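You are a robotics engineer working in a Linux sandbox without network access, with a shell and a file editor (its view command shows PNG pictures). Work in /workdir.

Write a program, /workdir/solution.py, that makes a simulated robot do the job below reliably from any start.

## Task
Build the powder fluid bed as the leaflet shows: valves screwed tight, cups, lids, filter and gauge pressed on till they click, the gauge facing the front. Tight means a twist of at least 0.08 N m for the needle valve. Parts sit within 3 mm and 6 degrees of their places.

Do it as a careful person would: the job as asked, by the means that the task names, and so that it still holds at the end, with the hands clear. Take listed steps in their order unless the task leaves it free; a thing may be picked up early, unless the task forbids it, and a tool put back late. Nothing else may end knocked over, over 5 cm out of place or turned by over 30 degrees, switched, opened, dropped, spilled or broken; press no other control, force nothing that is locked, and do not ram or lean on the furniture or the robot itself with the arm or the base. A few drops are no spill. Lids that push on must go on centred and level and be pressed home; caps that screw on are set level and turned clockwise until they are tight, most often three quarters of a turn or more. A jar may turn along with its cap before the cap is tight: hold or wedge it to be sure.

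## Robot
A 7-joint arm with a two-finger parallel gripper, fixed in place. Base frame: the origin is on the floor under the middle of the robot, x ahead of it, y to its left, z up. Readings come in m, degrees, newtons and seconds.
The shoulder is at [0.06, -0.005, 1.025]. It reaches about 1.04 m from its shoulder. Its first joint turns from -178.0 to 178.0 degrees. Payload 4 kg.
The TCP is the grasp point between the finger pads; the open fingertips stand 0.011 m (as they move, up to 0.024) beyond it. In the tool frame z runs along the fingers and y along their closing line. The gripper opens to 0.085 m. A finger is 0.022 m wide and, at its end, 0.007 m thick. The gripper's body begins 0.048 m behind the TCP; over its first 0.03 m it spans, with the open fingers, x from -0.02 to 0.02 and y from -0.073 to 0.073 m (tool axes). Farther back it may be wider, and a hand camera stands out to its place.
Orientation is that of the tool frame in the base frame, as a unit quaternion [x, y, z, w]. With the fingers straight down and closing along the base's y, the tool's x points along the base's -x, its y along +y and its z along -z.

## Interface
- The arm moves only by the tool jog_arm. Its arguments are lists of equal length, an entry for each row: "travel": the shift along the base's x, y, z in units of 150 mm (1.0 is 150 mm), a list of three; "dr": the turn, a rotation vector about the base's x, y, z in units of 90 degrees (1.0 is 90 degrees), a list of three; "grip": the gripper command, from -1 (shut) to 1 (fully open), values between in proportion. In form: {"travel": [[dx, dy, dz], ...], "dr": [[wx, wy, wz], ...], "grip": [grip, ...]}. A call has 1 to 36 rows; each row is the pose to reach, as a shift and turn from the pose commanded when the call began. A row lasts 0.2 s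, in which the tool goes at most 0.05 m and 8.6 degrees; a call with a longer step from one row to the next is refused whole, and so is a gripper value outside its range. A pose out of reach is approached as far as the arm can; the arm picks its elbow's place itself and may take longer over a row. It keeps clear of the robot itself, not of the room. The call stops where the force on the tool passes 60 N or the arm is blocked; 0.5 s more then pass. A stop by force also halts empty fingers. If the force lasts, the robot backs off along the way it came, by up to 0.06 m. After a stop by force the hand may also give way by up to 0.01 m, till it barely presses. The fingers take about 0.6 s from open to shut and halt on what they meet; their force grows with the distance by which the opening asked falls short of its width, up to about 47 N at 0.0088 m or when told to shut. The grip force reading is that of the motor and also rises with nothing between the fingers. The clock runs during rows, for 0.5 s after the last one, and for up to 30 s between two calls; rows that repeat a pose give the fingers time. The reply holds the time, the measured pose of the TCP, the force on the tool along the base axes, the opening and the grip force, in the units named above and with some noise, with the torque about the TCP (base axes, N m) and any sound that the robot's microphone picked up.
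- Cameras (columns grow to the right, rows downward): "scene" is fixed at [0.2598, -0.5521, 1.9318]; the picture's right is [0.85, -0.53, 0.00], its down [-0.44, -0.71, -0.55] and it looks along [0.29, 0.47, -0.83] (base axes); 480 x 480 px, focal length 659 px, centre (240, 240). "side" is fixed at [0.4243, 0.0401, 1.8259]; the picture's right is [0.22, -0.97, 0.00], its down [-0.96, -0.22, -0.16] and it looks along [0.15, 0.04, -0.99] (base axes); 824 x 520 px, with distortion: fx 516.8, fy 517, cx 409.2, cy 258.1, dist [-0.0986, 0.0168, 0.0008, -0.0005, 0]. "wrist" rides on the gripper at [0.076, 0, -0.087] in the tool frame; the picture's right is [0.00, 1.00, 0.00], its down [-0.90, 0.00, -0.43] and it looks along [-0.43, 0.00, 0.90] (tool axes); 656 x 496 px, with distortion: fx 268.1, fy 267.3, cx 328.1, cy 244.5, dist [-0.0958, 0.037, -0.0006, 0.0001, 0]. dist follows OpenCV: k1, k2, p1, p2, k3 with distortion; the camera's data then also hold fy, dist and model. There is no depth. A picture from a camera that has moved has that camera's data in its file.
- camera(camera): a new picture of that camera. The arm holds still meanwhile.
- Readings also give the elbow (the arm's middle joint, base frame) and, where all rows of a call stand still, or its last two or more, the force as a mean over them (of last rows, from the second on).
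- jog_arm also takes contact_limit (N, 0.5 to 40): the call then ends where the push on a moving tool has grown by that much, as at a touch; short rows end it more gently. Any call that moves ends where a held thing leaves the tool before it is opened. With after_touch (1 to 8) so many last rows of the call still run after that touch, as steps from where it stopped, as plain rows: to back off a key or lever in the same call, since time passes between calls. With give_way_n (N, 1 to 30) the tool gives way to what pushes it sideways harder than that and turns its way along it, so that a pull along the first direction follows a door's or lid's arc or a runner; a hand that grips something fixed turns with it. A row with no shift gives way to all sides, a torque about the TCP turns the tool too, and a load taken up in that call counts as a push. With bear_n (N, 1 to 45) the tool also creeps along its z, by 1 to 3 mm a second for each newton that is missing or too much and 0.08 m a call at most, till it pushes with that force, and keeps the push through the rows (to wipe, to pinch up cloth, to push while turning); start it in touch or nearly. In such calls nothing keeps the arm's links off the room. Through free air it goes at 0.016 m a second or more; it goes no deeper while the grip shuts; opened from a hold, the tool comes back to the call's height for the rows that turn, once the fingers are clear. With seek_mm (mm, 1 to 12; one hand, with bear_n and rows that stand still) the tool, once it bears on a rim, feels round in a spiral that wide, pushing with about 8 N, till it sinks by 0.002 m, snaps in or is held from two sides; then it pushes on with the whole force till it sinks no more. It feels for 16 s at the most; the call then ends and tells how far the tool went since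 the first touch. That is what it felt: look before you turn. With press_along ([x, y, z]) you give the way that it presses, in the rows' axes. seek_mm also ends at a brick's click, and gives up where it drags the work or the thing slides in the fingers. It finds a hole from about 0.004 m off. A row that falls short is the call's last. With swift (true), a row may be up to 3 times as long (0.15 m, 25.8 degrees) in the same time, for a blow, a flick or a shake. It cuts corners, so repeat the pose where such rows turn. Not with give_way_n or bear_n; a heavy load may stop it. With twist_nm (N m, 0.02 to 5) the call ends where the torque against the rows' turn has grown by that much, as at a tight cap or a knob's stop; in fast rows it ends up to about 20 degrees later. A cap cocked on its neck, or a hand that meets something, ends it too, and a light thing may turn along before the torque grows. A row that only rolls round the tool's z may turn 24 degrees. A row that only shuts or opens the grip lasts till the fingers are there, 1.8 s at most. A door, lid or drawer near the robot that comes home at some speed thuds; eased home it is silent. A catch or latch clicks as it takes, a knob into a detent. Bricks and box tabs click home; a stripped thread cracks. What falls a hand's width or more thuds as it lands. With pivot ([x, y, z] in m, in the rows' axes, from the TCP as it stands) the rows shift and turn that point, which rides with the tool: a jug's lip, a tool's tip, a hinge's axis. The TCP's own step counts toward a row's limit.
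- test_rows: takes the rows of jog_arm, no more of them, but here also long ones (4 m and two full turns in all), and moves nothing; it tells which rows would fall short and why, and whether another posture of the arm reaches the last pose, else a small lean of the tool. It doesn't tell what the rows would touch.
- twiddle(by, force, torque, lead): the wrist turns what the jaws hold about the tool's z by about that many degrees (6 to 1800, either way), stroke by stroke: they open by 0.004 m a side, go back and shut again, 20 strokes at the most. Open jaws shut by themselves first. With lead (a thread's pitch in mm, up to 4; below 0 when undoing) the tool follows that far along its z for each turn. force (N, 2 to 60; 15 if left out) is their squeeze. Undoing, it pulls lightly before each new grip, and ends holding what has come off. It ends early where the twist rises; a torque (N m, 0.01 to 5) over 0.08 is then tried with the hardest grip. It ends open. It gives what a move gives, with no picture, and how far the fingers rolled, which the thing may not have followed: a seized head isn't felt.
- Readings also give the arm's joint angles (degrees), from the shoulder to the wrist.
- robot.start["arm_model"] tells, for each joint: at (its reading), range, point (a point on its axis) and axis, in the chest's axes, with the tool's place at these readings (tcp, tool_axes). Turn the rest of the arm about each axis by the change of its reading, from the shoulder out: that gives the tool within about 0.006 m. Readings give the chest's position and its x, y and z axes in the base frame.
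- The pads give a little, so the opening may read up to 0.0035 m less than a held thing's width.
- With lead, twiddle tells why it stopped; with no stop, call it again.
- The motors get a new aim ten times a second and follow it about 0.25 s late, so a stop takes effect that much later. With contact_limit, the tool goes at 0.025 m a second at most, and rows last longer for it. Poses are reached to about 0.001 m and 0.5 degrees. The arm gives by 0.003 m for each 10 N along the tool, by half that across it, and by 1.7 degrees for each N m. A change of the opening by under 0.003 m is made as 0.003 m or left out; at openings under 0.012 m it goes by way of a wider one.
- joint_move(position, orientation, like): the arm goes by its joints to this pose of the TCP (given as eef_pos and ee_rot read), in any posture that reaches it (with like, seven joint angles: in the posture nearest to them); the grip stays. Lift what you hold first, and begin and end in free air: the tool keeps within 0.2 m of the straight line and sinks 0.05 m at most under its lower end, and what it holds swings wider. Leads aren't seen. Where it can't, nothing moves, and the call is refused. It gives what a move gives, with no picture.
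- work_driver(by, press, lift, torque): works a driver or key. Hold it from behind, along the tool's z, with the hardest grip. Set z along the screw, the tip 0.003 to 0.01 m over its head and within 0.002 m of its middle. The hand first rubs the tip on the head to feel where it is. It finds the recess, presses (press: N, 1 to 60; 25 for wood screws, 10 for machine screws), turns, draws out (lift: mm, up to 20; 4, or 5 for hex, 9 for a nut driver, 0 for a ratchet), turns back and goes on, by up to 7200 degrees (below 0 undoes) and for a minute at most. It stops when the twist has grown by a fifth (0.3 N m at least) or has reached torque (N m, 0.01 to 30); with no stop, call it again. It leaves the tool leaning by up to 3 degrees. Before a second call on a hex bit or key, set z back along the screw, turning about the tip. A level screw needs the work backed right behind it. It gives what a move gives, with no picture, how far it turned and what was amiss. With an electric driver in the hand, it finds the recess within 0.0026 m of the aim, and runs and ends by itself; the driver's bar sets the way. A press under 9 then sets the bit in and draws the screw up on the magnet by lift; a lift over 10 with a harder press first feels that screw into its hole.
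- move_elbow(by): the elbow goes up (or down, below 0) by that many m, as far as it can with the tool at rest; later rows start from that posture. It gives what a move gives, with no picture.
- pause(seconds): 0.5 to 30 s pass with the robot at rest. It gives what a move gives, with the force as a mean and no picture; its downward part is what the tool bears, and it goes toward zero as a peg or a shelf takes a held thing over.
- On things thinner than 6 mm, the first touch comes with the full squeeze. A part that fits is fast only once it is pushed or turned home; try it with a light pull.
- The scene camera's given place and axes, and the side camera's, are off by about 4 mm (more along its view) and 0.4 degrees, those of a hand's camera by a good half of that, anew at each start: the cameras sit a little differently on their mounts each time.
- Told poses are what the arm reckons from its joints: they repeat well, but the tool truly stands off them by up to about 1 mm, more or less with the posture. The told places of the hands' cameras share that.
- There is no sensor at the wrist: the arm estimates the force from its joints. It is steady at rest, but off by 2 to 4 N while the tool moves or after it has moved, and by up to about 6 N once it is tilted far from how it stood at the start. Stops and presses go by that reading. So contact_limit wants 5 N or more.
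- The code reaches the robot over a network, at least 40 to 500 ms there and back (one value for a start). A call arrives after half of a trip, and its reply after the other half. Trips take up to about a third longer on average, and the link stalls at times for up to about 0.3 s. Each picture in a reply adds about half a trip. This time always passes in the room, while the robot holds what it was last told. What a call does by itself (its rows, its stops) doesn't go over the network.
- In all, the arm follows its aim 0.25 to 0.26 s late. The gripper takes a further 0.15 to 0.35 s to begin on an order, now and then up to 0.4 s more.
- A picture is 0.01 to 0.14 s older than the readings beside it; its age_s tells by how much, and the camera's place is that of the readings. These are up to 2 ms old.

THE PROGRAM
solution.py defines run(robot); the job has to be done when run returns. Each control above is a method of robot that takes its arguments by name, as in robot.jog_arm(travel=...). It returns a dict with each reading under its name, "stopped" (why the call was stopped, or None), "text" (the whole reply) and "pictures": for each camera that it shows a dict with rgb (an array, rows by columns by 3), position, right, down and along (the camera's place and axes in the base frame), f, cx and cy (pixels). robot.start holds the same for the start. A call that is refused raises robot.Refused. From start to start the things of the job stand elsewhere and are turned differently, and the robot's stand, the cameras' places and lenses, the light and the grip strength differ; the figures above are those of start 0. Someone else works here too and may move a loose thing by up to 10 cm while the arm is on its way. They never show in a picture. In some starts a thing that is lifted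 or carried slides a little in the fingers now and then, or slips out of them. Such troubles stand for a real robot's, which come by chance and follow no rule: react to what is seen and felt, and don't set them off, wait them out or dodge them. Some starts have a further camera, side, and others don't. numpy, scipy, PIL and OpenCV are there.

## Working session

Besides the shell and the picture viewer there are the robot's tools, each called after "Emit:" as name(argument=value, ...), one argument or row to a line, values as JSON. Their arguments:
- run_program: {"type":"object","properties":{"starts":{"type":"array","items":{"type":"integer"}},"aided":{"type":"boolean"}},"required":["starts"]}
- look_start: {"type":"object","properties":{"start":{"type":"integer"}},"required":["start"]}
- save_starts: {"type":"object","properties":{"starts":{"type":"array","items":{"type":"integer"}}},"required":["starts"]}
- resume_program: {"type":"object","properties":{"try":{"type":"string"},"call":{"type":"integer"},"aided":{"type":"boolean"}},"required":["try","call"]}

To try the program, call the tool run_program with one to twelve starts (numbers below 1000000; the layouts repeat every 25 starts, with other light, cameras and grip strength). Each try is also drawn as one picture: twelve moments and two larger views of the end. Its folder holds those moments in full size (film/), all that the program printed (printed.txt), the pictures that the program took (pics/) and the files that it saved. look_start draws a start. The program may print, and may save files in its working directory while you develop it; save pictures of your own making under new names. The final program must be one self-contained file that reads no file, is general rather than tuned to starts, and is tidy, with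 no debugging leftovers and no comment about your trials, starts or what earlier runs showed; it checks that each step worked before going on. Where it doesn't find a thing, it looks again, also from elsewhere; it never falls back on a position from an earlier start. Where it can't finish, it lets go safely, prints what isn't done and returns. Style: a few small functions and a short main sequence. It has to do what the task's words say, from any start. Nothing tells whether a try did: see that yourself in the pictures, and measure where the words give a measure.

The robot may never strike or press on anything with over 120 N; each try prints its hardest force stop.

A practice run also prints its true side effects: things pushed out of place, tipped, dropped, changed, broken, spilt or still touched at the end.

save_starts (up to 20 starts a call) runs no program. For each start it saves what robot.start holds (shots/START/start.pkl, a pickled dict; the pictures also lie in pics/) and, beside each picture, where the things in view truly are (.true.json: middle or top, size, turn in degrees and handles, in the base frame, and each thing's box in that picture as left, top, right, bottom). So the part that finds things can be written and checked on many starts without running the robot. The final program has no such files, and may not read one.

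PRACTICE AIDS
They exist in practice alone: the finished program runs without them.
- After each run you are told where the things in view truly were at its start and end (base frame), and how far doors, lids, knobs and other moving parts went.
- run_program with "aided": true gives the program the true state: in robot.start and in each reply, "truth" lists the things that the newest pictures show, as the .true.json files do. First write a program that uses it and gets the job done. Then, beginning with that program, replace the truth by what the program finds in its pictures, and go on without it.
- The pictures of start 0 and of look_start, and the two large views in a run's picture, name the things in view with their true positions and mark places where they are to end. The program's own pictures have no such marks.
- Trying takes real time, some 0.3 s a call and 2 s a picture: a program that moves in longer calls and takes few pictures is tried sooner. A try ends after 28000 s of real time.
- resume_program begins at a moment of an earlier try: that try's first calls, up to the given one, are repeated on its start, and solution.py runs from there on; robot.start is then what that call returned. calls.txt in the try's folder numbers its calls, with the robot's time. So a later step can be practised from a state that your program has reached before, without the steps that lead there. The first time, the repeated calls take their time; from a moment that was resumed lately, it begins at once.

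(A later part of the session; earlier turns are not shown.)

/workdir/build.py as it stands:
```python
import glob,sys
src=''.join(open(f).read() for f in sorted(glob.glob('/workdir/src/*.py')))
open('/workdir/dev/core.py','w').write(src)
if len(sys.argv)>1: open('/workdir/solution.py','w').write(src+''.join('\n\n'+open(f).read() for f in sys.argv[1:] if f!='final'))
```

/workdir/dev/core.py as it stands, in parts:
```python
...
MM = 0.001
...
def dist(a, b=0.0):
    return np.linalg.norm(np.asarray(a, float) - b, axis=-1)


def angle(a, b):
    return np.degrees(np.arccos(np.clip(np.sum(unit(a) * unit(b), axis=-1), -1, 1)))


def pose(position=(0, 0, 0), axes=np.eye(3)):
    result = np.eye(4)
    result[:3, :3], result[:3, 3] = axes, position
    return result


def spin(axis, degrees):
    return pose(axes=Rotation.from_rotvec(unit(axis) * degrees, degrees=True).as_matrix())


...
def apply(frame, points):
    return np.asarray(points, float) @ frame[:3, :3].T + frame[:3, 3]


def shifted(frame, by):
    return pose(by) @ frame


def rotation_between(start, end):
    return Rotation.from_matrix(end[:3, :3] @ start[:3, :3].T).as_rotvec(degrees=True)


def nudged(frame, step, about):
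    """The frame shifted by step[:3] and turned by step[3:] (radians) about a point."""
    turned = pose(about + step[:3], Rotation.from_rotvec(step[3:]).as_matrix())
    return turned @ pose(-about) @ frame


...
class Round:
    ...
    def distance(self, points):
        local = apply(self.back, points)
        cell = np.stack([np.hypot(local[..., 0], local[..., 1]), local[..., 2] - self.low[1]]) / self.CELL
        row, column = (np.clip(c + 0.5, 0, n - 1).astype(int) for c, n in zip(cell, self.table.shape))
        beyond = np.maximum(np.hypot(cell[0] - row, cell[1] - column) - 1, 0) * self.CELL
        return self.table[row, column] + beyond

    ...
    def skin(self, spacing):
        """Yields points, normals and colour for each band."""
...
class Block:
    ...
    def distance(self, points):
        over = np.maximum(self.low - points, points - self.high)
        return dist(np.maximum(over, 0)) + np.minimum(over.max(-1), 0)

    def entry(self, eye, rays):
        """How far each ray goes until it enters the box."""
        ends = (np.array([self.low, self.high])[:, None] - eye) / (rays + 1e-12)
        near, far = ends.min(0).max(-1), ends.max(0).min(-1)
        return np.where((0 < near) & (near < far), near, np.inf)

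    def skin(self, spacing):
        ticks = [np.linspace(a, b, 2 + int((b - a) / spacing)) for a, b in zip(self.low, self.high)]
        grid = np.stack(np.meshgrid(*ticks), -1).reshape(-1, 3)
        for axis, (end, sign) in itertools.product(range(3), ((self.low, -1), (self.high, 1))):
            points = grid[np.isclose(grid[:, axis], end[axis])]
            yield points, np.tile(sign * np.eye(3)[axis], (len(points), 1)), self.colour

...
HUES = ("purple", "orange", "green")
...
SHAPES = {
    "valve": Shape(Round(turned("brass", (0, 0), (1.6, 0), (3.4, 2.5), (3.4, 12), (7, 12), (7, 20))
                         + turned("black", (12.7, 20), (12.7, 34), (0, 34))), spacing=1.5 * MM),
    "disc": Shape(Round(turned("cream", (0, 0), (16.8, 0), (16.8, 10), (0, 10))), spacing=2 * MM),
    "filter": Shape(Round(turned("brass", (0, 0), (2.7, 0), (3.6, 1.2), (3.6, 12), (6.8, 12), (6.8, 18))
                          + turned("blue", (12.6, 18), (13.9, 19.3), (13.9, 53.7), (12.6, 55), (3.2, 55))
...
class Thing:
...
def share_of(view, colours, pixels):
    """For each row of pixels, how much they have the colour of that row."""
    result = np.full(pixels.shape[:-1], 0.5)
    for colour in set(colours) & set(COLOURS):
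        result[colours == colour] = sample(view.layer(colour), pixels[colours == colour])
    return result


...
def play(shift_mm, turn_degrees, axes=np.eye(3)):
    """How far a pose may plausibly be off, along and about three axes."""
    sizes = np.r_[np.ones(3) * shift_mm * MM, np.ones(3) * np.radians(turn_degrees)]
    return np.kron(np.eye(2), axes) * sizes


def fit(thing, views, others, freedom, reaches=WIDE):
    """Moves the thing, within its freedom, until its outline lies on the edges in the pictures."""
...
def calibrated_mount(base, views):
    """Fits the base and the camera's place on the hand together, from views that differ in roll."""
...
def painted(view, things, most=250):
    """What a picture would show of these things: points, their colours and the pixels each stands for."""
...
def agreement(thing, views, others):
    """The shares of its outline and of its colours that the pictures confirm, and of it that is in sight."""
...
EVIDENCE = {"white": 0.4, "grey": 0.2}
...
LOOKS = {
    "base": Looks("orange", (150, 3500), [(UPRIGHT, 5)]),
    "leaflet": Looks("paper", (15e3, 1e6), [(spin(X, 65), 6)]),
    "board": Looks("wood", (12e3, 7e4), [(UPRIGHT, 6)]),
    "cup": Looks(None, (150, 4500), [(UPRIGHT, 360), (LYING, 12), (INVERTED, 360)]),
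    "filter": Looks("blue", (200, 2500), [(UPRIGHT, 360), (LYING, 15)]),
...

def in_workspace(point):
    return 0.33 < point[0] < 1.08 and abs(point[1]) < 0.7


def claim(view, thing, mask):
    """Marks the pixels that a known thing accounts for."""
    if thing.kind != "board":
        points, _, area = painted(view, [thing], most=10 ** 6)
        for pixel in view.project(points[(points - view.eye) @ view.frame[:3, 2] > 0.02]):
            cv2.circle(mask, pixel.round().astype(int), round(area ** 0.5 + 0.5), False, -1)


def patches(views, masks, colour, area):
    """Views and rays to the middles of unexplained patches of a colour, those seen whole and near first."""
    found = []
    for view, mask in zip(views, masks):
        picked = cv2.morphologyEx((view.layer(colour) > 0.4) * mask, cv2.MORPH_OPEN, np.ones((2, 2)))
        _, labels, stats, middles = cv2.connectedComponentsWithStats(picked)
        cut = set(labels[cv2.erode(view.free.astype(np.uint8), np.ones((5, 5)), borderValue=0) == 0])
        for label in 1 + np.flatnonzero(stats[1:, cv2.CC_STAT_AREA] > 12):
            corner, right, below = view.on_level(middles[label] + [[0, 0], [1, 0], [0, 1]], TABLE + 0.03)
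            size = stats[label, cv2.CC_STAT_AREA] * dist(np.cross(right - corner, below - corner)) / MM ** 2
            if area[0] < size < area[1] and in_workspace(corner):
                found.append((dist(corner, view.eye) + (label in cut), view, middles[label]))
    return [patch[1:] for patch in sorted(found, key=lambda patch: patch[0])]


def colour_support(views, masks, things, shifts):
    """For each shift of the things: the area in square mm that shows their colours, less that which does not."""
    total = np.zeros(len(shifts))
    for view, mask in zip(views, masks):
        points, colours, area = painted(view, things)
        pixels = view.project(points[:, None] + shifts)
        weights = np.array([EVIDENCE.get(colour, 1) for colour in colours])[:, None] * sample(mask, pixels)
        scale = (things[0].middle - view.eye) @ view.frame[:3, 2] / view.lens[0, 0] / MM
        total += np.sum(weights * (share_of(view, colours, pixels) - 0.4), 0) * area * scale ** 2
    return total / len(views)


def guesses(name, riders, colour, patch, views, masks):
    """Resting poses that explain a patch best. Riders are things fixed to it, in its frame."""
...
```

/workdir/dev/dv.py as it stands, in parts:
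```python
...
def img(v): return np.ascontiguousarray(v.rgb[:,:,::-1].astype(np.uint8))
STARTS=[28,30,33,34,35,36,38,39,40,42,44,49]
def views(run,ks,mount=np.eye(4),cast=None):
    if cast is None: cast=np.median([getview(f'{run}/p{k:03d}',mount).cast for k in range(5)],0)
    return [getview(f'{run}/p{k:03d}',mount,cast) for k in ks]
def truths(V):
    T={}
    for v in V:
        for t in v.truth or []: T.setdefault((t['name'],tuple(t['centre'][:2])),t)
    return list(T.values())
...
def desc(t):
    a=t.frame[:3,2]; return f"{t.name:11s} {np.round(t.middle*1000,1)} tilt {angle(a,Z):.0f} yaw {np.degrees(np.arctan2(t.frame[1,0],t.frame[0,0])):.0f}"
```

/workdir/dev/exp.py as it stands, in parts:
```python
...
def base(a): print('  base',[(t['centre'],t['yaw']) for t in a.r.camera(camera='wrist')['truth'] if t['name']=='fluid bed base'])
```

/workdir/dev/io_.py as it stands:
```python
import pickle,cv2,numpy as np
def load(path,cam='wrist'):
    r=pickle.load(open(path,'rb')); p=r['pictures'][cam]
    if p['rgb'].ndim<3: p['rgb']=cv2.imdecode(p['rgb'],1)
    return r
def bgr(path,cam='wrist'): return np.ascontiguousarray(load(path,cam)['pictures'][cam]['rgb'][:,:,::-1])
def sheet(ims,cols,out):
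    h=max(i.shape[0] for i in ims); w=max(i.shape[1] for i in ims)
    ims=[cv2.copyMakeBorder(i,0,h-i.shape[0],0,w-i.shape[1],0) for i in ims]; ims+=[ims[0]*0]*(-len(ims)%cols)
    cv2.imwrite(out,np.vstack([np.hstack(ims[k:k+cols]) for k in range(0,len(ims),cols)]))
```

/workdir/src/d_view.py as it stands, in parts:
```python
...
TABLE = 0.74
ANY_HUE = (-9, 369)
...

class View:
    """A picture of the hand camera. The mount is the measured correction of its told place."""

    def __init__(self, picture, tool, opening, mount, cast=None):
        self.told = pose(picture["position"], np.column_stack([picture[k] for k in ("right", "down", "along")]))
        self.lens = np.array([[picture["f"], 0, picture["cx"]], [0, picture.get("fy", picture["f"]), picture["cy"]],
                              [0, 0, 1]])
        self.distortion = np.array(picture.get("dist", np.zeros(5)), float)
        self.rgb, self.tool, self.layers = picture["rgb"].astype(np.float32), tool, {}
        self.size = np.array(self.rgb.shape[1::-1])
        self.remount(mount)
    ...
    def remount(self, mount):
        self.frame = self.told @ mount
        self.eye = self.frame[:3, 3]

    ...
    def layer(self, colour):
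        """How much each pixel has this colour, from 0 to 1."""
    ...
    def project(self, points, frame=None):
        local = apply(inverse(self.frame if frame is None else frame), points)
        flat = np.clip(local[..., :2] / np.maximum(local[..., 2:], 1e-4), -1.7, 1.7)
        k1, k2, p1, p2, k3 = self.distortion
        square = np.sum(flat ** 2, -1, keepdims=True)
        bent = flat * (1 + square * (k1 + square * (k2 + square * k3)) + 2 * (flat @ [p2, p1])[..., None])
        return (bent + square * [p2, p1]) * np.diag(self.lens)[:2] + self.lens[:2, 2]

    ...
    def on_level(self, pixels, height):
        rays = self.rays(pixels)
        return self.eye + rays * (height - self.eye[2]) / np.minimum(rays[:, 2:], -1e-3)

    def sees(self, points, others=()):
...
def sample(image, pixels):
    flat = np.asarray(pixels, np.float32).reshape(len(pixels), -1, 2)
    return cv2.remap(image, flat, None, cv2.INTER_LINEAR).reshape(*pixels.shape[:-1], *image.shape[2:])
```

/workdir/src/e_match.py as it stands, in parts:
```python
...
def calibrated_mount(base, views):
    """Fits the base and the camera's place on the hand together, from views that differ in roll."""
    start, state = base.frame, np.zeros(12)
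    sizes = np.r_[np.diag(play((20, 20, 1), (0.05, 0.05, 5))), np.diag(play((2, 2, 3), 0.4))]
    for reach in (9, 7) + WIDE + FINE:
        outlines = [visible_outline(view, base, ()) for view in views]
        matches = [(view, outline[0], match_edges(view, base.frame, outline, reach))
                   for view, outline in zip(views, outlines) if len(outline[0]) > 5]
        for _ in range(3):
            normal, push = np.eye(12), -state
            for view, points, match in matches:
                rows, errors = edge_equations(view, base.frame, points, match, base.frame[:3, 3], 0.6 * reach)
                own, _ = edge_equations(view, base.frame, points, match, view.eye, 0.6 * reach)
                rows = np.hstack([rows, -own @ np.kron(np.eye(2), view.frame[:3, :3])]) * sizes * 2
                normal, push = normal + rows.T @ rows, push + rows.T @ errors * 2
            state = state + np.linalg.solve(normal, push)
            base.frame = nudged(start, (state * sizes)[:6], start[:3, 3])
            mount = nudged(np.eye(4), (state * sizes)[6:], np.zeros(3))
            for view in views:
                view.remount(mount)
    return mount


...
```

View /workdir/v/a.png

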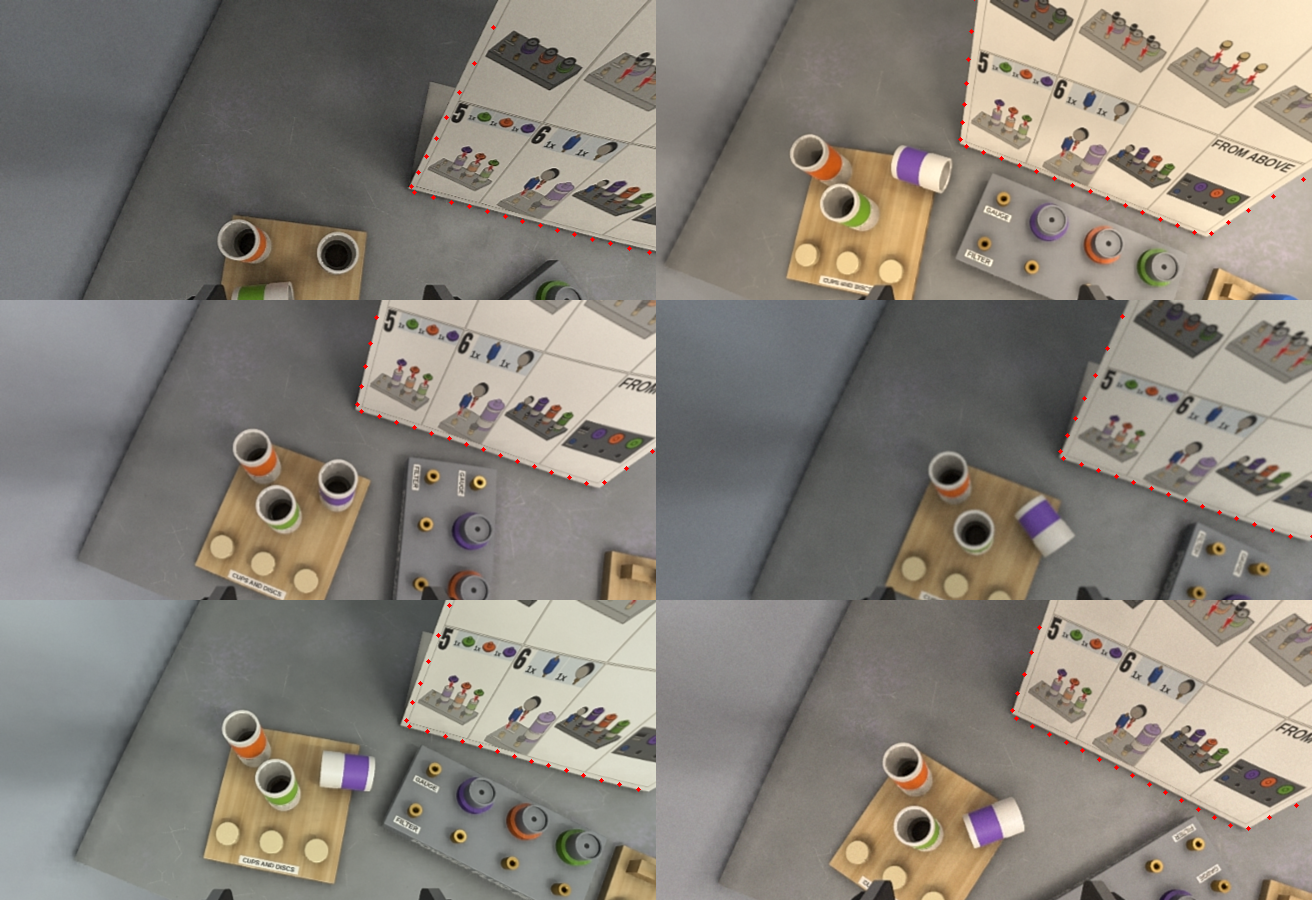

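```bash
cd /workdir; python3 - <<'E'
p='/workdir/src/d_view.py'; s=open(p).read()
a=s.index('    "wood":'); b=s.index('\n\nclass View')
s=s[:a]+'''    "wood": ((28, 41), (0.33, 0.55), (0.6, 2.2)),
    "cream": ((36, 56), (0.22, 0.335), (1.1, 9)),
    "white": ((10, 70), (0.035, 0.21), (0.6, 9)),
    "paper": ((10, 70), (0.045, 0.2), (1.0, 9)),
    "black": (ANY_HUE, (-9, 0.26), (-9, 0.66)),
    "grey": (ANY_HUE, (-9, 0.12), (0.55, 1.5)),
}
SOFTNESS = (4, 0.04, 0.15)
'''+s[b:]
open(p,'w').write(s)
p='/workdir/src/f_find.py'; s=open(p).read()
a=s.index('def in_workspace')
s=s[:a]+'''def in_workspace(point):
    return 0.33 < point[0] < 1.15 and abs(point[1]) < 0.7


def unexplained(view, known):
    """A mask of the pixels that neither the hand nor a known thing accounts for."""
    mask = view.free.astype(np.float32)
    for thing in known:
        if thing.kind != "board" and view.sees(thing.skin[::20]).any():
            points, _, area = painted(view, [thing], most=10 ** 6)
            for pixel in view.project(points).round().astype(int).tolist():
                cv2.circle(mask, pixel, round(area ** 0.5), 0, -1)
    return mask


def patches(masks, colour, area):
    """The middles of unexplained patches of a colour, each from the view that shows it best."""
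    found, kept = [], []
    for view, mask in masks.items():
        picked = cv2.morphologyEx((view.layer(colour) * mask > 0.4).astype(np.uint8), cv2.MORPH_OPEN, np.ones((2, 2)))
        _, labels, stats, middles = cv2.connectedComponentsWithStats(picked)
        cut = set(labels[cv2.erode(view.free.astype(np.uint8), np.ones((5, 5)), borderValue=0) == 0])
        for label in 1 + np.flatnonzero(stats[1:, cv2.CC_STAT_AREA] > 12):
            spot, right, below = view.on_level(middles[label] + [[0, 0], [1, 0], [0, 1]], TABLE + 0.03)
            size = stats[label, cv2.CC_STAT_AREA] * dist(np.cross(right - spot, below - spot)) / MM ** 2
            if area[0] < size < area[1] and in_workspace(spot):
                found.append((dist(spot, view.eye) + (label in cut), view, middles[label], spot, size ** 0.5 * MM))
    for _, view, pixel, spot, size in sorted(found, key=lambda patch: patch[0]):
        if all(dist(spot, other) > 0.5 * max(size, 0.03) for _, _, other in kept):
            kept.append((view, pixel, spot))
    return kept[:14]


def colour_support(masks, things, shifts):
    """For each shift of the things: the area in square mm that shows their colours, less that which does not."""
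    total = np.zeros(len(shifts))
    for view, mask in masks.items():
        points, colours, area = painted(view, things)
        pixels = view.project(points[:, None] + shifts)
        weights = np.array([EVIDENCE.get(colour, 1) for colour in colours])[:, None] * sample(mask, pixels)
        scale = (things[0].middle - view.eye) @ view.frame[:3, 2] / view.lens[0, 0] / MM
        total += np.sum(weights * (share_of(view, colours, pixels) - 0.35), 0) * area * scale ** 2
    return total / len(masks)


def guesses(name, riders, colour, view, pixel, masks):
    """The resting poses that explain a patch best. Riders are things fixed to it, given in its frame."""
    shape, found = SHAPES[name], []
    grid = np.array(list(itertools.product(range(-2, 3), range(-2, 3), [0]))) * max(3.5 * MM, shape.radius / 16)
    levels = (0, 0.013, 0.025) if shape.radius < 0.1 else (0,)

    def best_of(frame, shifts):
        group = [Thing(name, frame)] + [Thing(rider.name, frame @ rider.frame) for rider in riders]
        support = colour_support(masks, group, shifts)
        return support.max(), shifted(frame, shifts[support.argmax()])

    def anchored(frame):
        frame = shifted(frame, Z * (TABLE - apply(frame, shape.points)[:, 2].min()))
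        frame[:2, 3] = (view.on_level(pixel, TABLE + 0.03)[0] - apply(frame, shape.middle))[:2]
        points, colours, _ = painted(view, [Thing(name, frame)])
        anchor = (points[colours == colour] if colour in colours else points).mean(0)
        lifts = [view.on_level(pixel, anchor[2] + level)[0] - anchor for level in levels]
        return best_of(shifted(frame, lifts[0]), np.vstack([grid + lift - lifts[0] for lift in lifts]))

    def climbed(guess, step):
        for _ in range(6):
            middle = apply(guess[1], shape.middle)
            turns = [nudged(guess[1], np.r_[0, 0, 0, Z * np.radians(turn)], middle) for turn in {0, step % 360, -step % 360}]
            better = max((best_of(frame, grid / 2) for frame in turns), key=lambda other: other[0])
            if better[0] <= guess[0] + 0.01 * abs(guess[0]):
                break
            guess = better
        return guess

    for rest, step in LOOKS[name.split()[-1]].rests:
        tried = [anchored(spin(Z, heading) @ rest) for heading in range(0, 360, step)]
        peaks = [guess for before, guess, after in zip(tried[-1:] + tried, tried, tried[1:] + tried)
                 if guess[0] >= max(before[0], after[0], 0)]
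        found += [(guess, step) for guess in peaks]
    found = [climbed(guess, step // 2 if step < 360 else 0) for guess, step in sorted(found, key=lambda f: -f[0][0])[:5]]
    return [frame for support, frame in found if support > 0.6 * max(guess[0] for guess in found)]


def candidates(name, riders, masks, known):
    """Scored poses at which the pictures show a thing."""
    looks = LOOKS[name.split()[-1]]
    colour = looks.colour or name.split()[0]
    freedom = play(5, 8) if SHAPES[name].radius < 0.1 else play((15, 15, 0.5), (0.02, 0.02, 6))
    for view, pixel, spot in patches(masks, colour, looks.area):
        near = sorted((other for other in masks if other is view or other.sees(spot[None])[0]),
                      key=lambda other: (other is not view, dist(other.eye, spot)))[:4]
        shown = {other: masks[other] for other in near}
        for frame in guesses(name, riders, colour, view, pixel, shown):
            thing = Thing(name, frame)
            others = known + [Thing(rider.name, frame @ rider.frame) for rider in riders]
            fit(thing, near, others, freedom)
            edges, colours, _ = agreement(thing, near, others)
            support = colour_support(shown, [thing], np.zeros((1, 3)))[0]
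            thing.info = (round(edges, 2), round(colours, 2), round(support), len(near))
            if edges > 0.3 and support > 0:
                yield support * edges ** 2, thing


def overlap(one, other):
    """How deep two things would stand in each other."""
    if dist(one.middle, other.middle) > one.shape.radius + other.shape.radius:
        return 0
    return -min(one.distance(other.skin[::3]).min(), other.distance(one.skin[::3]).min())


def search(names, views, known, riders=()):
    """Finds as many of the named things as the pictures show, besides those known."""
    names, found = list(names), []
    masks = {view: unexplained(view, known) for view in views}
    scored = [entry for name in sorted(set(names)) for entry in candidates(name, riders, masks, known)]
    for _, thing in sorted(scored, key=lambda entry: -entry[0]):
        if thing.name in names and all(dist(thing.middle, other.middle) > 0.5 * max(thing.shape.radius, other.shape.radius) for other in found):
            names.remove(thing.name)
            found.append(thing)
        else:
            REJECTED.append(thing)
    return found
REJECTED = []
'''
open(p,'w').write(s)
E
python3 build.py; cat > dev/t_find.py <<'E'
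from dv import *
import core
KIT=['valve']*3+['disc']*3+[f'{h} {k}' for k in('cup','lid') for h in HUES]+['filter','gauge']
TN={'valve':'needle valve','disc':'porous disc','cup':'powder cup','lid':'cup lid','filter':'air filter','gauge':'air gauge','base':'fluid bed base','leaflet':'fluid bed leaflet','rack board':'valve and lid board','cup board':'cup and disc board'}
def err(t,T):
    c=[u for u in T if u['name']==TN.get(t.name,TN.get(t.kind))]
    if not c: return None
    u=min(c,key=lambda u:dist(u['centre'],t.middle)); return (t.middle-u['centre'])*1000,angle(t.frame[:3,2],Z)-u['tilt'],u
def one(s):
    out=[]; t0=time.time(); V=views(f'011_start{s}',range(9)); T=truths(V[:5]); S=V[:5]
    known=search(['base'],S,[]); base=known[0]; m=calibrated_mount(base,V[5:])
    for v in S: v.remount(m)
    pickle.dump(m,open(f'/workdir/runs/011_start{s}/mount.pk','wb'))
    out.append(f"== {s} mount {np.round(m[:3,3]*1000,1)} {rotation_between(np.eye(4),m).round(2)} base {base.info} {np.round(agreement(base,V[5:],[]),2)} {err(base,T)[0].round(1)}")
    known+=search(['leaflet'],S,known); core.REJECTED.clear()
    known+=search(KIT,S,known); rej=list(core.REJECTED); known+=search(['rack board','cup board'],S,known)
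    for t in known[1:]:
        e=err(t,T); big=t.shape.radius>.1
        bad=e and (dist(e[0][:2])>(25 if t.kind=='leaflet' else 2.5) or (not big and (abs(e[0][2])>2 or abs(e[1])>4)))
        yaw=np.degrees(np.arctan2(t.frame[1,0],t.frame[0,0]))
        if e and (big or t.kind=='gauge' and e[2]['tilt']<5) and abs((yaw-e[2]['yaw']+180)%360-180)>5: bad=True
        if bad or t.info[0]<.6 or t.info[1]<.5 or '-v' in sys.argv: out.append(f"  {'BAD' if bad else '   '} {desc(t)} {tuple(map(float,t.info))} "+(f"{e[0].round(1)} {e[1]:.0f} true {e[2]['tilt']} {e[2]['yaw']}" if e else ''))
    false=[t for t in rej if all(dist(t.middle,k.middle)>.03 for k in known)]
    for t in sorted(false,key=lambda t:-t.info[0])[:2]: out.append(f'   false {desc(t)} {tuple(map(float,t.info))}')
    out.append(f'  n={len(known)} {time.time()-t0:.0f}s'); pickle.dump([(t.name,t.frame) for t in known],open(f'/workdir/runs/011_start{s}/things.pk','wb'))
    return '\n'.join(out)
if __name__=='__main__':
    import multiprocessing as mp
    for r in mp.Pool(2).imap(one,[int(a) for a in sys.argv[1:] if a!='-v'] or STARTS): print(r,flush=True)
E
cd dev; python3 t_find.py 28 30 -v
```

```text
== 28 mount [-1.3 -0.9 -2.6] [ 0.29  0.3  -0.35] base (np.float64(0.77), np.float64(0.74), 1842, 4) [0.89 0.85 1.  ] [-0.2 -0.3 -1.7]
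      leaflet     [947.2  -3.2 872.9] tilt 65 yaw -90 (0.77, 0.74, 15679.0, 3.0) 
  BAD orange lid  [ 644.8 -345.2  766. ] tilt 1 yaw 2 (0.75, 0.96, 1313.0, 3.0) [ 2.8 -0.2  1. ] 1 true 0 -95.0
      purple lid  [ 650.5 -279.4  765.7] tilt 2 yaw -3 (0.78, 0.89, 1185.0, 3.0) [ 1.5 -0.4  0.7] 2 true 0 -95.0
  BAD green lid   [ 656.6 -213.6  767.9] tilt 1 yaw 1 (0.7, 0.94, 1290.0, 4.0) [ 1.6 -0.6  2.9] 1 true 0 -95.0
  BAD purple cup  [743.8 335.6 775.2] tilt 95 yaw -179 (0.61, 0.79, 1315.0, 3.0) [ 1.8  2.6 -1.8] 4 true 91 92.0
  BAD orange cup  [730.  416.8 775.2] tilt 91 yaw 33 (0.56, 0.79, 1424.0, 3.0) [ 1.   2.8 -1.8] -0 true 91 -53.0
      green cup   [657.7 363.5 787.1] tilt 2 yaw 1 (0.61, 0.77, 773.0, 3.0) [-0.3  1.5 -0.9] 2 true 0 -79.0
  BAD disc        [584.3 349.4 759.9] tilt 6 yaw 8 (0.7, 0.83, 507.0, 3.0) [ 1.3  1.4 -3.1] 6 true 0 11.0
  BAD disc        [597.  282.2 762. ] tilt 7 yaw 0 (0.66, 0.85, 522.0, 3.0) [ 1.  -0.8 -1. ] 7 true 0 11.0
  BAD disc        [570.8 414.9 759.6] tilt 0 yaw 4 (0.64, 0.81, 496.0, 3.0) [-0.2  2.9 -3.4] 0 true 0 11.0
  BAD filter      [ 732.5 -239.1  787.3] tilt 2 yaw -2 (0.72, 0.62, 300.0, 4.0) [ 2.5  1.9 -0.7] 2 true 0 -95.0
      valve       [ 585.6 -213.1  772.2] tilt 1 yaw 2 (0.79, 0.48, 88.0, 3.0) [ 1.6 -0.1  0.2] 1 true 0 -95.0
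  BAD valve       [ 580.7 -273.9  772.3] tilt 4 yaw 2 (0.79, 0.46, 79.0, 3.0) [ 1.7 -1.9  0.3] 4 true 0 -95.0
  BAD valve       [ 734.6 -336.1  784.8] tilt 17 yaw -8 (0.41, 0.63, 219.0, 3.0) [161.6  -4.1  12.8] 17 true 0 -95.0
      cup board   [648.4 362.7 746.4] tilt 0 yaw -78 (0.63, 0.82, 13171.0, 3.0) [-1.6  1.7 -2.6] 0 true 0 -79.0
      rack board  [ 648.1 -278.9  753.8] tilt 0 yaw -95 (0.64, 0.65, 8777.0, 4.0) [1.1 0.1 0.8] 0 true 0 -95.0
  n=17 54s
== 30 mount [1.7 1.2 4.8] [-0.09  0.15 -0.26] base (np.float64(0.77), np.float64(0.73), 1685, 2) [0.94 0.87 1.  ] [ 0.6  1.  -1.6]
  BAD leaflet     [856.3 -81.1 872.1] tilt 65 yaw -84 (0.81, 0.71, 15710.0, 4.0) [-29.7  -9.1  -0.9] 65 true 0 -84.0
      green lid   [ 578.7 -302.9  765.5] tilt 2 yaw -5 (0.92, 0.99, 1370.0, 3.0) [0.7 0.1 0.5] 2 true 0 -101.0
      green cup   [537.6 263.8 778.9] tilt 92 yaw -154 (0.88, 0.9, 1361.0, 3.0) [-0.4  0.8  1.9] 1 true 91 115.0
      orange lid  [ 553.2 -432.7  765.8] tilt 1 yaw 5 (0.87, 0.98, 1374.0, 3.0) [ 1.2 -0.7  0.8] 1 true 0 -101.0
      purple lid  [ 565.9 -367.7  765.7] tilt 1 yaw -2 (0.87, 0.92, 1200.0, 3.0) [0.9 0.3 0.7] 1 true 0 -101.0
  BAD disc        [494.9 157.2 748.5] tilt 10 yaw 1 (1.0, 0.96, 623.0, 1.0) [ -5.1  -1.8 -14.5] 10 true 0 13.0
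  BAD disc        [469.1 283.4 747.3] tilt 8 yaw -1 (1.0, 0.95, 598.0, 1.0) [ -1.9  -4.6 -15.7] 8 true 0 13.0
      purple cup  [630.7 196.3 788.9] tilt 1 yaw -7 (0.89, 0.8, 718.0, 4.0) [-0.3  1.3  0.9] 1 true 0 -77.0
      orange cup  [604.  313.1 789. ] tilt 0 yaw -1 (0.87, 0.79, 693.0, 3.0) [-1.   1.1  1. ] 0 true 0 -77.0
  BAD disc        [485.6 222.8 767.2] tilt 15 yaw 2 (0.85, 0.88, 494.0, 2.0) [ 0.6 -1.2  4.2] 15 true 0 13.0
      filter      [ 651.7 -337.8  789.2] tilt 2 yaw 11 (0.9, 0.69, 415.0, 3.0) [0.7 1.2 1.2] 2 true 0 -101.0
      gauge       [ 633.8 -427.4  786.8] tilt 3 yaw -102 (0.9, 0.62, 291.0, 3.0) [ 0.8 -0.4 -0.2] 3 true 0 -101.0
  BAD valve       [ 508.3 -277.4  750.2] tilt 60 yaw 4 (0.68, 0.46, 80.0, 2.0) [  0.3  17.6 -21.8] 60 true 0 -101.0
  BAD valve       [ 510.1 -281.7  761.3] tilt 57 yaw -14 (0.62, 0.46, 77.0, 2.0) [  2.1  13.3 -10.7] 57 true 0 -101.0
  BAD valve       [ 498.1 -349.7  755.2] tilt 12 yaw -6 (0.73, 0.4, 35.0, 2.0) [  1.1   4.3 -16.8] 12 true 0 -101.0
      rack board  [ 563.8 -367.2  753.5] tilt 0 yaw -101 (0.83, 0.66, 9584.0, 3.0) [ 0.8 -0.2  0.5] 0 true 0 -101.0
      cup board   [550.8 239.5 749.1] tilt 0 yaw -77 (0.69, 0.75, 8866.0, 3.0) [-1.2  0.5  0.1] 0 true 0 -77.0
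   false valve       [ 669.7 -108.2  760.9] tilt 85 yaw -95 (0.58, 0.18, 5.0, 4.0)
   false orange cup  [ 670.  -682.5  776. ] tilt 175 yaw 0 (0.35, 0.65, 557.0, 1.0)
  n=18 58s
```

```bash
cd /workdir; sed -i 's/play((20, 20, 1), (0.05, 0.05, 5))/play((20, 20, 0.01), (0.01, 0.01, 5))/' src/e_match.py; python3 build.py; cd dev; python3 - <<'E'
import cProfile,pstats,sys
sys.argv=['x']
import t_find
pr=cProfile.Profile(); pr.enable(); print(t_find.one(28)); pr.disable()
pstats.Stats(pr).sort_stats('tottime').print_stats(14)
E
```

```text
== 28 mount [-1.4 -0.4 -3.2] [ 0.34  0.32 -0.36] base (np.float64(0.77), np.float64(0.74), 1842, 4) [0.89 0.85 1.  ] [-0.2 -0.3 -1. ]
  BAD orange lid  [ 644.6 -345.1  767. ] tilt 0 yaw 7 (0.73, 0.96, 1322.0, 3.0) [ 2.6 -0.1  2. ] 0 true 0 -95.0
  BAD green lid   [ 656.4 -213.6  768.6] tilt 2 yaw 0 (0.7, 0.94, 1286.0, 4.0) [ 1.4 -0.6  3.6] 2 true 0 -95.0
  BAD purple cup  [743.4 335.6 776.2] tilt 95 yaw -180 (0.58, 0.8, 1350.0, 3.0) [ 1.4  2.6 -0.8] 4 true 91 92.0
  BAD orange cup  [729.8 416.7 775.9] tilt 91 yaw 33 (0.56, 0.79, 1408.0, 3.0) [ 0.8  2.7 -1.1] 0 true 91 -53.0
  BAD disc        [584.  349.2 760.8] tilt 5 yaw 7 (0.69, 0.84, 514.0, 3.0) [ 1.   1.2 -2.2] 5 true 0 11.0
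  BAD disc        [596.7 282.  763.1] tilt 4 yaw -5 (0.68, 0.86, 522.0, 3.0) [ 0.7 -1.   0.1] 4 true 0 11.0
  BAD disc        [570.8 414.8 760.2] tilt 2 yaw 4 (0.63, 0.81, 492.0, 3.0) [-0.2  2.8 -2.8] 2 true 0 11.0
  BAD filter      [ 732.3 -239.1  788. ] tilt 2 yaw -3 (0.7, 0.63, 301.0, 4.0) [2.3 1.9 0. ] 2 true 0 -95.0
      valve       [ 585.1 -212.8  772.9] tilt 2 yaw -2 (0.78, 0.49, 99.0, 3.0) [1.1 0.2 0.9] 2 true 0 -95.0
  BAD valve       [ 580.4 -273.9  772.9] tilt 5 yaw 2 (0.76, 0.47, 82.0, 3.0) [ 1.4 -1.9  0.9] 5 true 0 -95.0
  BAD valve       [ 735.  -335.8  783.9] tilt 15 yaw 2 (0.4, 0.62, 213.0, 3.0) [162.   -3.8  11.9] 15 true 0 -95.0
  BAD gauge       [567.7 108.5 760.5] tilt 108 yaw -146 (0.32, 0.29, 10.0, 3.0) [-154.3  439.5  -26.5] 108 true 0 -95.0
  n=18 60s
         19395073 function calls (19391896 primitive calls) in 60.368 seconds

   Ordered by: internal time
   List reduced from 346 to 14 due to restriction <14>

   ncalls  tottime  percall  cumtime  percall filename:lineno(function)
    59782    8.819    0.000   16.349    0.000 /workdir/dev/core.py:365(project)
   553833    8.450    0.000    8.450    0.000 {method 'reduce' of 'numpy.ufunc' objects}
   263691    4.369    0.000    4.426    0.000 /workdir/dev/core.py:43(apply)
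    21548    4.319    0.000   20.015    0.001 /workdir/dev/core.py:522(painted)
     5974    3.439    0.001   33.949    0.006 /workdir/dev/core.py:613(colour_support)
    43096    3.346    0.000    3.346    0.000 {method 'argsort' of 'numpy.ndarray' objects}
    65949    2.379    0.000    2.379    0.000 {remap}
    81608    1.471    0.000    3.553    0.000 /workdir/dev/core.py:89(distance)
    19094    1.371    0.000    3.174    0.000 /workdir/dev/core.py:431(share_of)
    10773    1.322    0.000    7.149    0.001 /workdir/dev/core.py:193(hides)
   177763    0.869    0.000    4.031    0.000 /workdir/dev/core.py:21(dist)
    99230    0.765    0.000    2.444    0.000 /workdir/dev/core.py:96(_at)
```

```bash
cd /workdir/dev; cat > t_see.py <<'E'
from dv import *
ims=[]
for s in (28,30,33,39,40,44):
    V=views(f'011_start{s}',[3,4,9]); T=truths(V); c=np.mean([t['centre'] for t in T if t['name']=='cup lid'],0)
    for v,h in ((V[1],95),(V[2],190)):
        q=v.project(c); z=110/h; M=np.array([[z,0,110-z*q[0]],[0,z,110-z*q[1]]])*1.0
        ims.append(cv2.warpAffine(img(v),M,(220,220)))
        L=np.dstack([v.layer('wood')*.5,v.layer('brass'),v.layer('black')]); ims.append(cv2.warpAffine((L*255).astype(np.uint8),M,(220,220)))
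        ims.append(cv2.warpAffine(cv2.applyColorMap(np.clip(v.hsv[...,2]*200,0,255).astype(np.uint8),cv2.COLORMAP_JET),M,(220,220)))
sheet(ims,6,'../v/a.png')
E
python3 t_see.py
```

```text
(no output)
```

View /workdir/v/a.png

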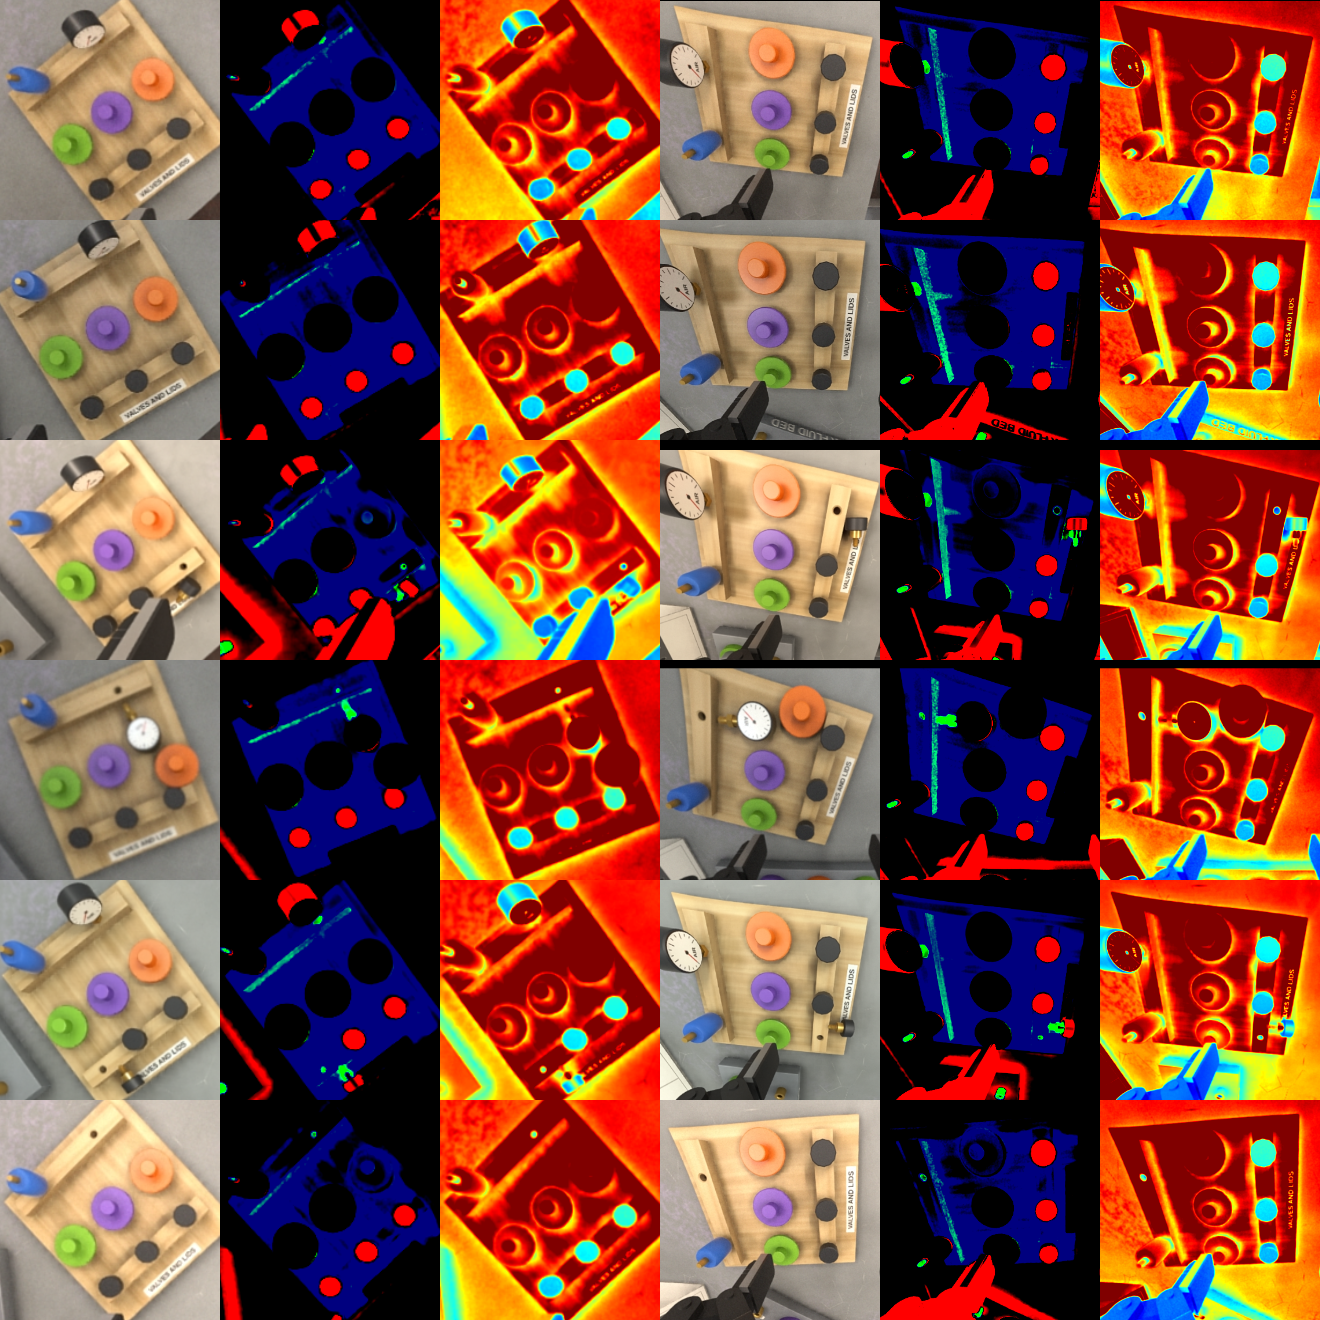

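```bash
cd /workdir/dev; python3 - <<'E'
from dv import *
from collections import Counter
m=pickle.load(open('/workdir/runs/011_start28/mount.pk','rb')); V=views('011_start28',[3,4,9],m)
t=Thing('valve',pose([.584,-.213,.755]))
print(Counter(t.shape.colours), Counter(map(tuple,t.shape.normals[:,2:].round(1).tolist())))
for v in V:
    p,c,a=painted(v,[t]); s=share_of(v,c,v.project(p)[:,None])[:,0]; print(Counter(c),a,[(k,s[c==k].mean()) for k in set(c)],np.histogram(p[:,2],[.75,.767,.775,.788,.8])[0])
E
```

```text
Counter({np.str_('black'): 880, np.str_('brass'): 324}) Counter({(0.0,): 740, (1.0,): 228, (-1.0,): 214, (-0.6,): 22})
Counter({np.str_('black'): 159}) 1.9794881013684908 [(np.str_('black'), np.float64(0.7866300428912202))] [  0   0   3 156]
Counter({np.str_('black'): 190}) 1.9651257813528318 [(np.str_('black'), np.float64(0.6207716091879104))] [  0   0  44 146]
Counter({np.str_('black'): 192, np.str_('brass'): 2}) 5.655704022085686 [(np.str_('black'), np.float64(0.7494583936913841)), (np.str_('brass'), np.float64(0.0))] [  2   0  49 143]
```

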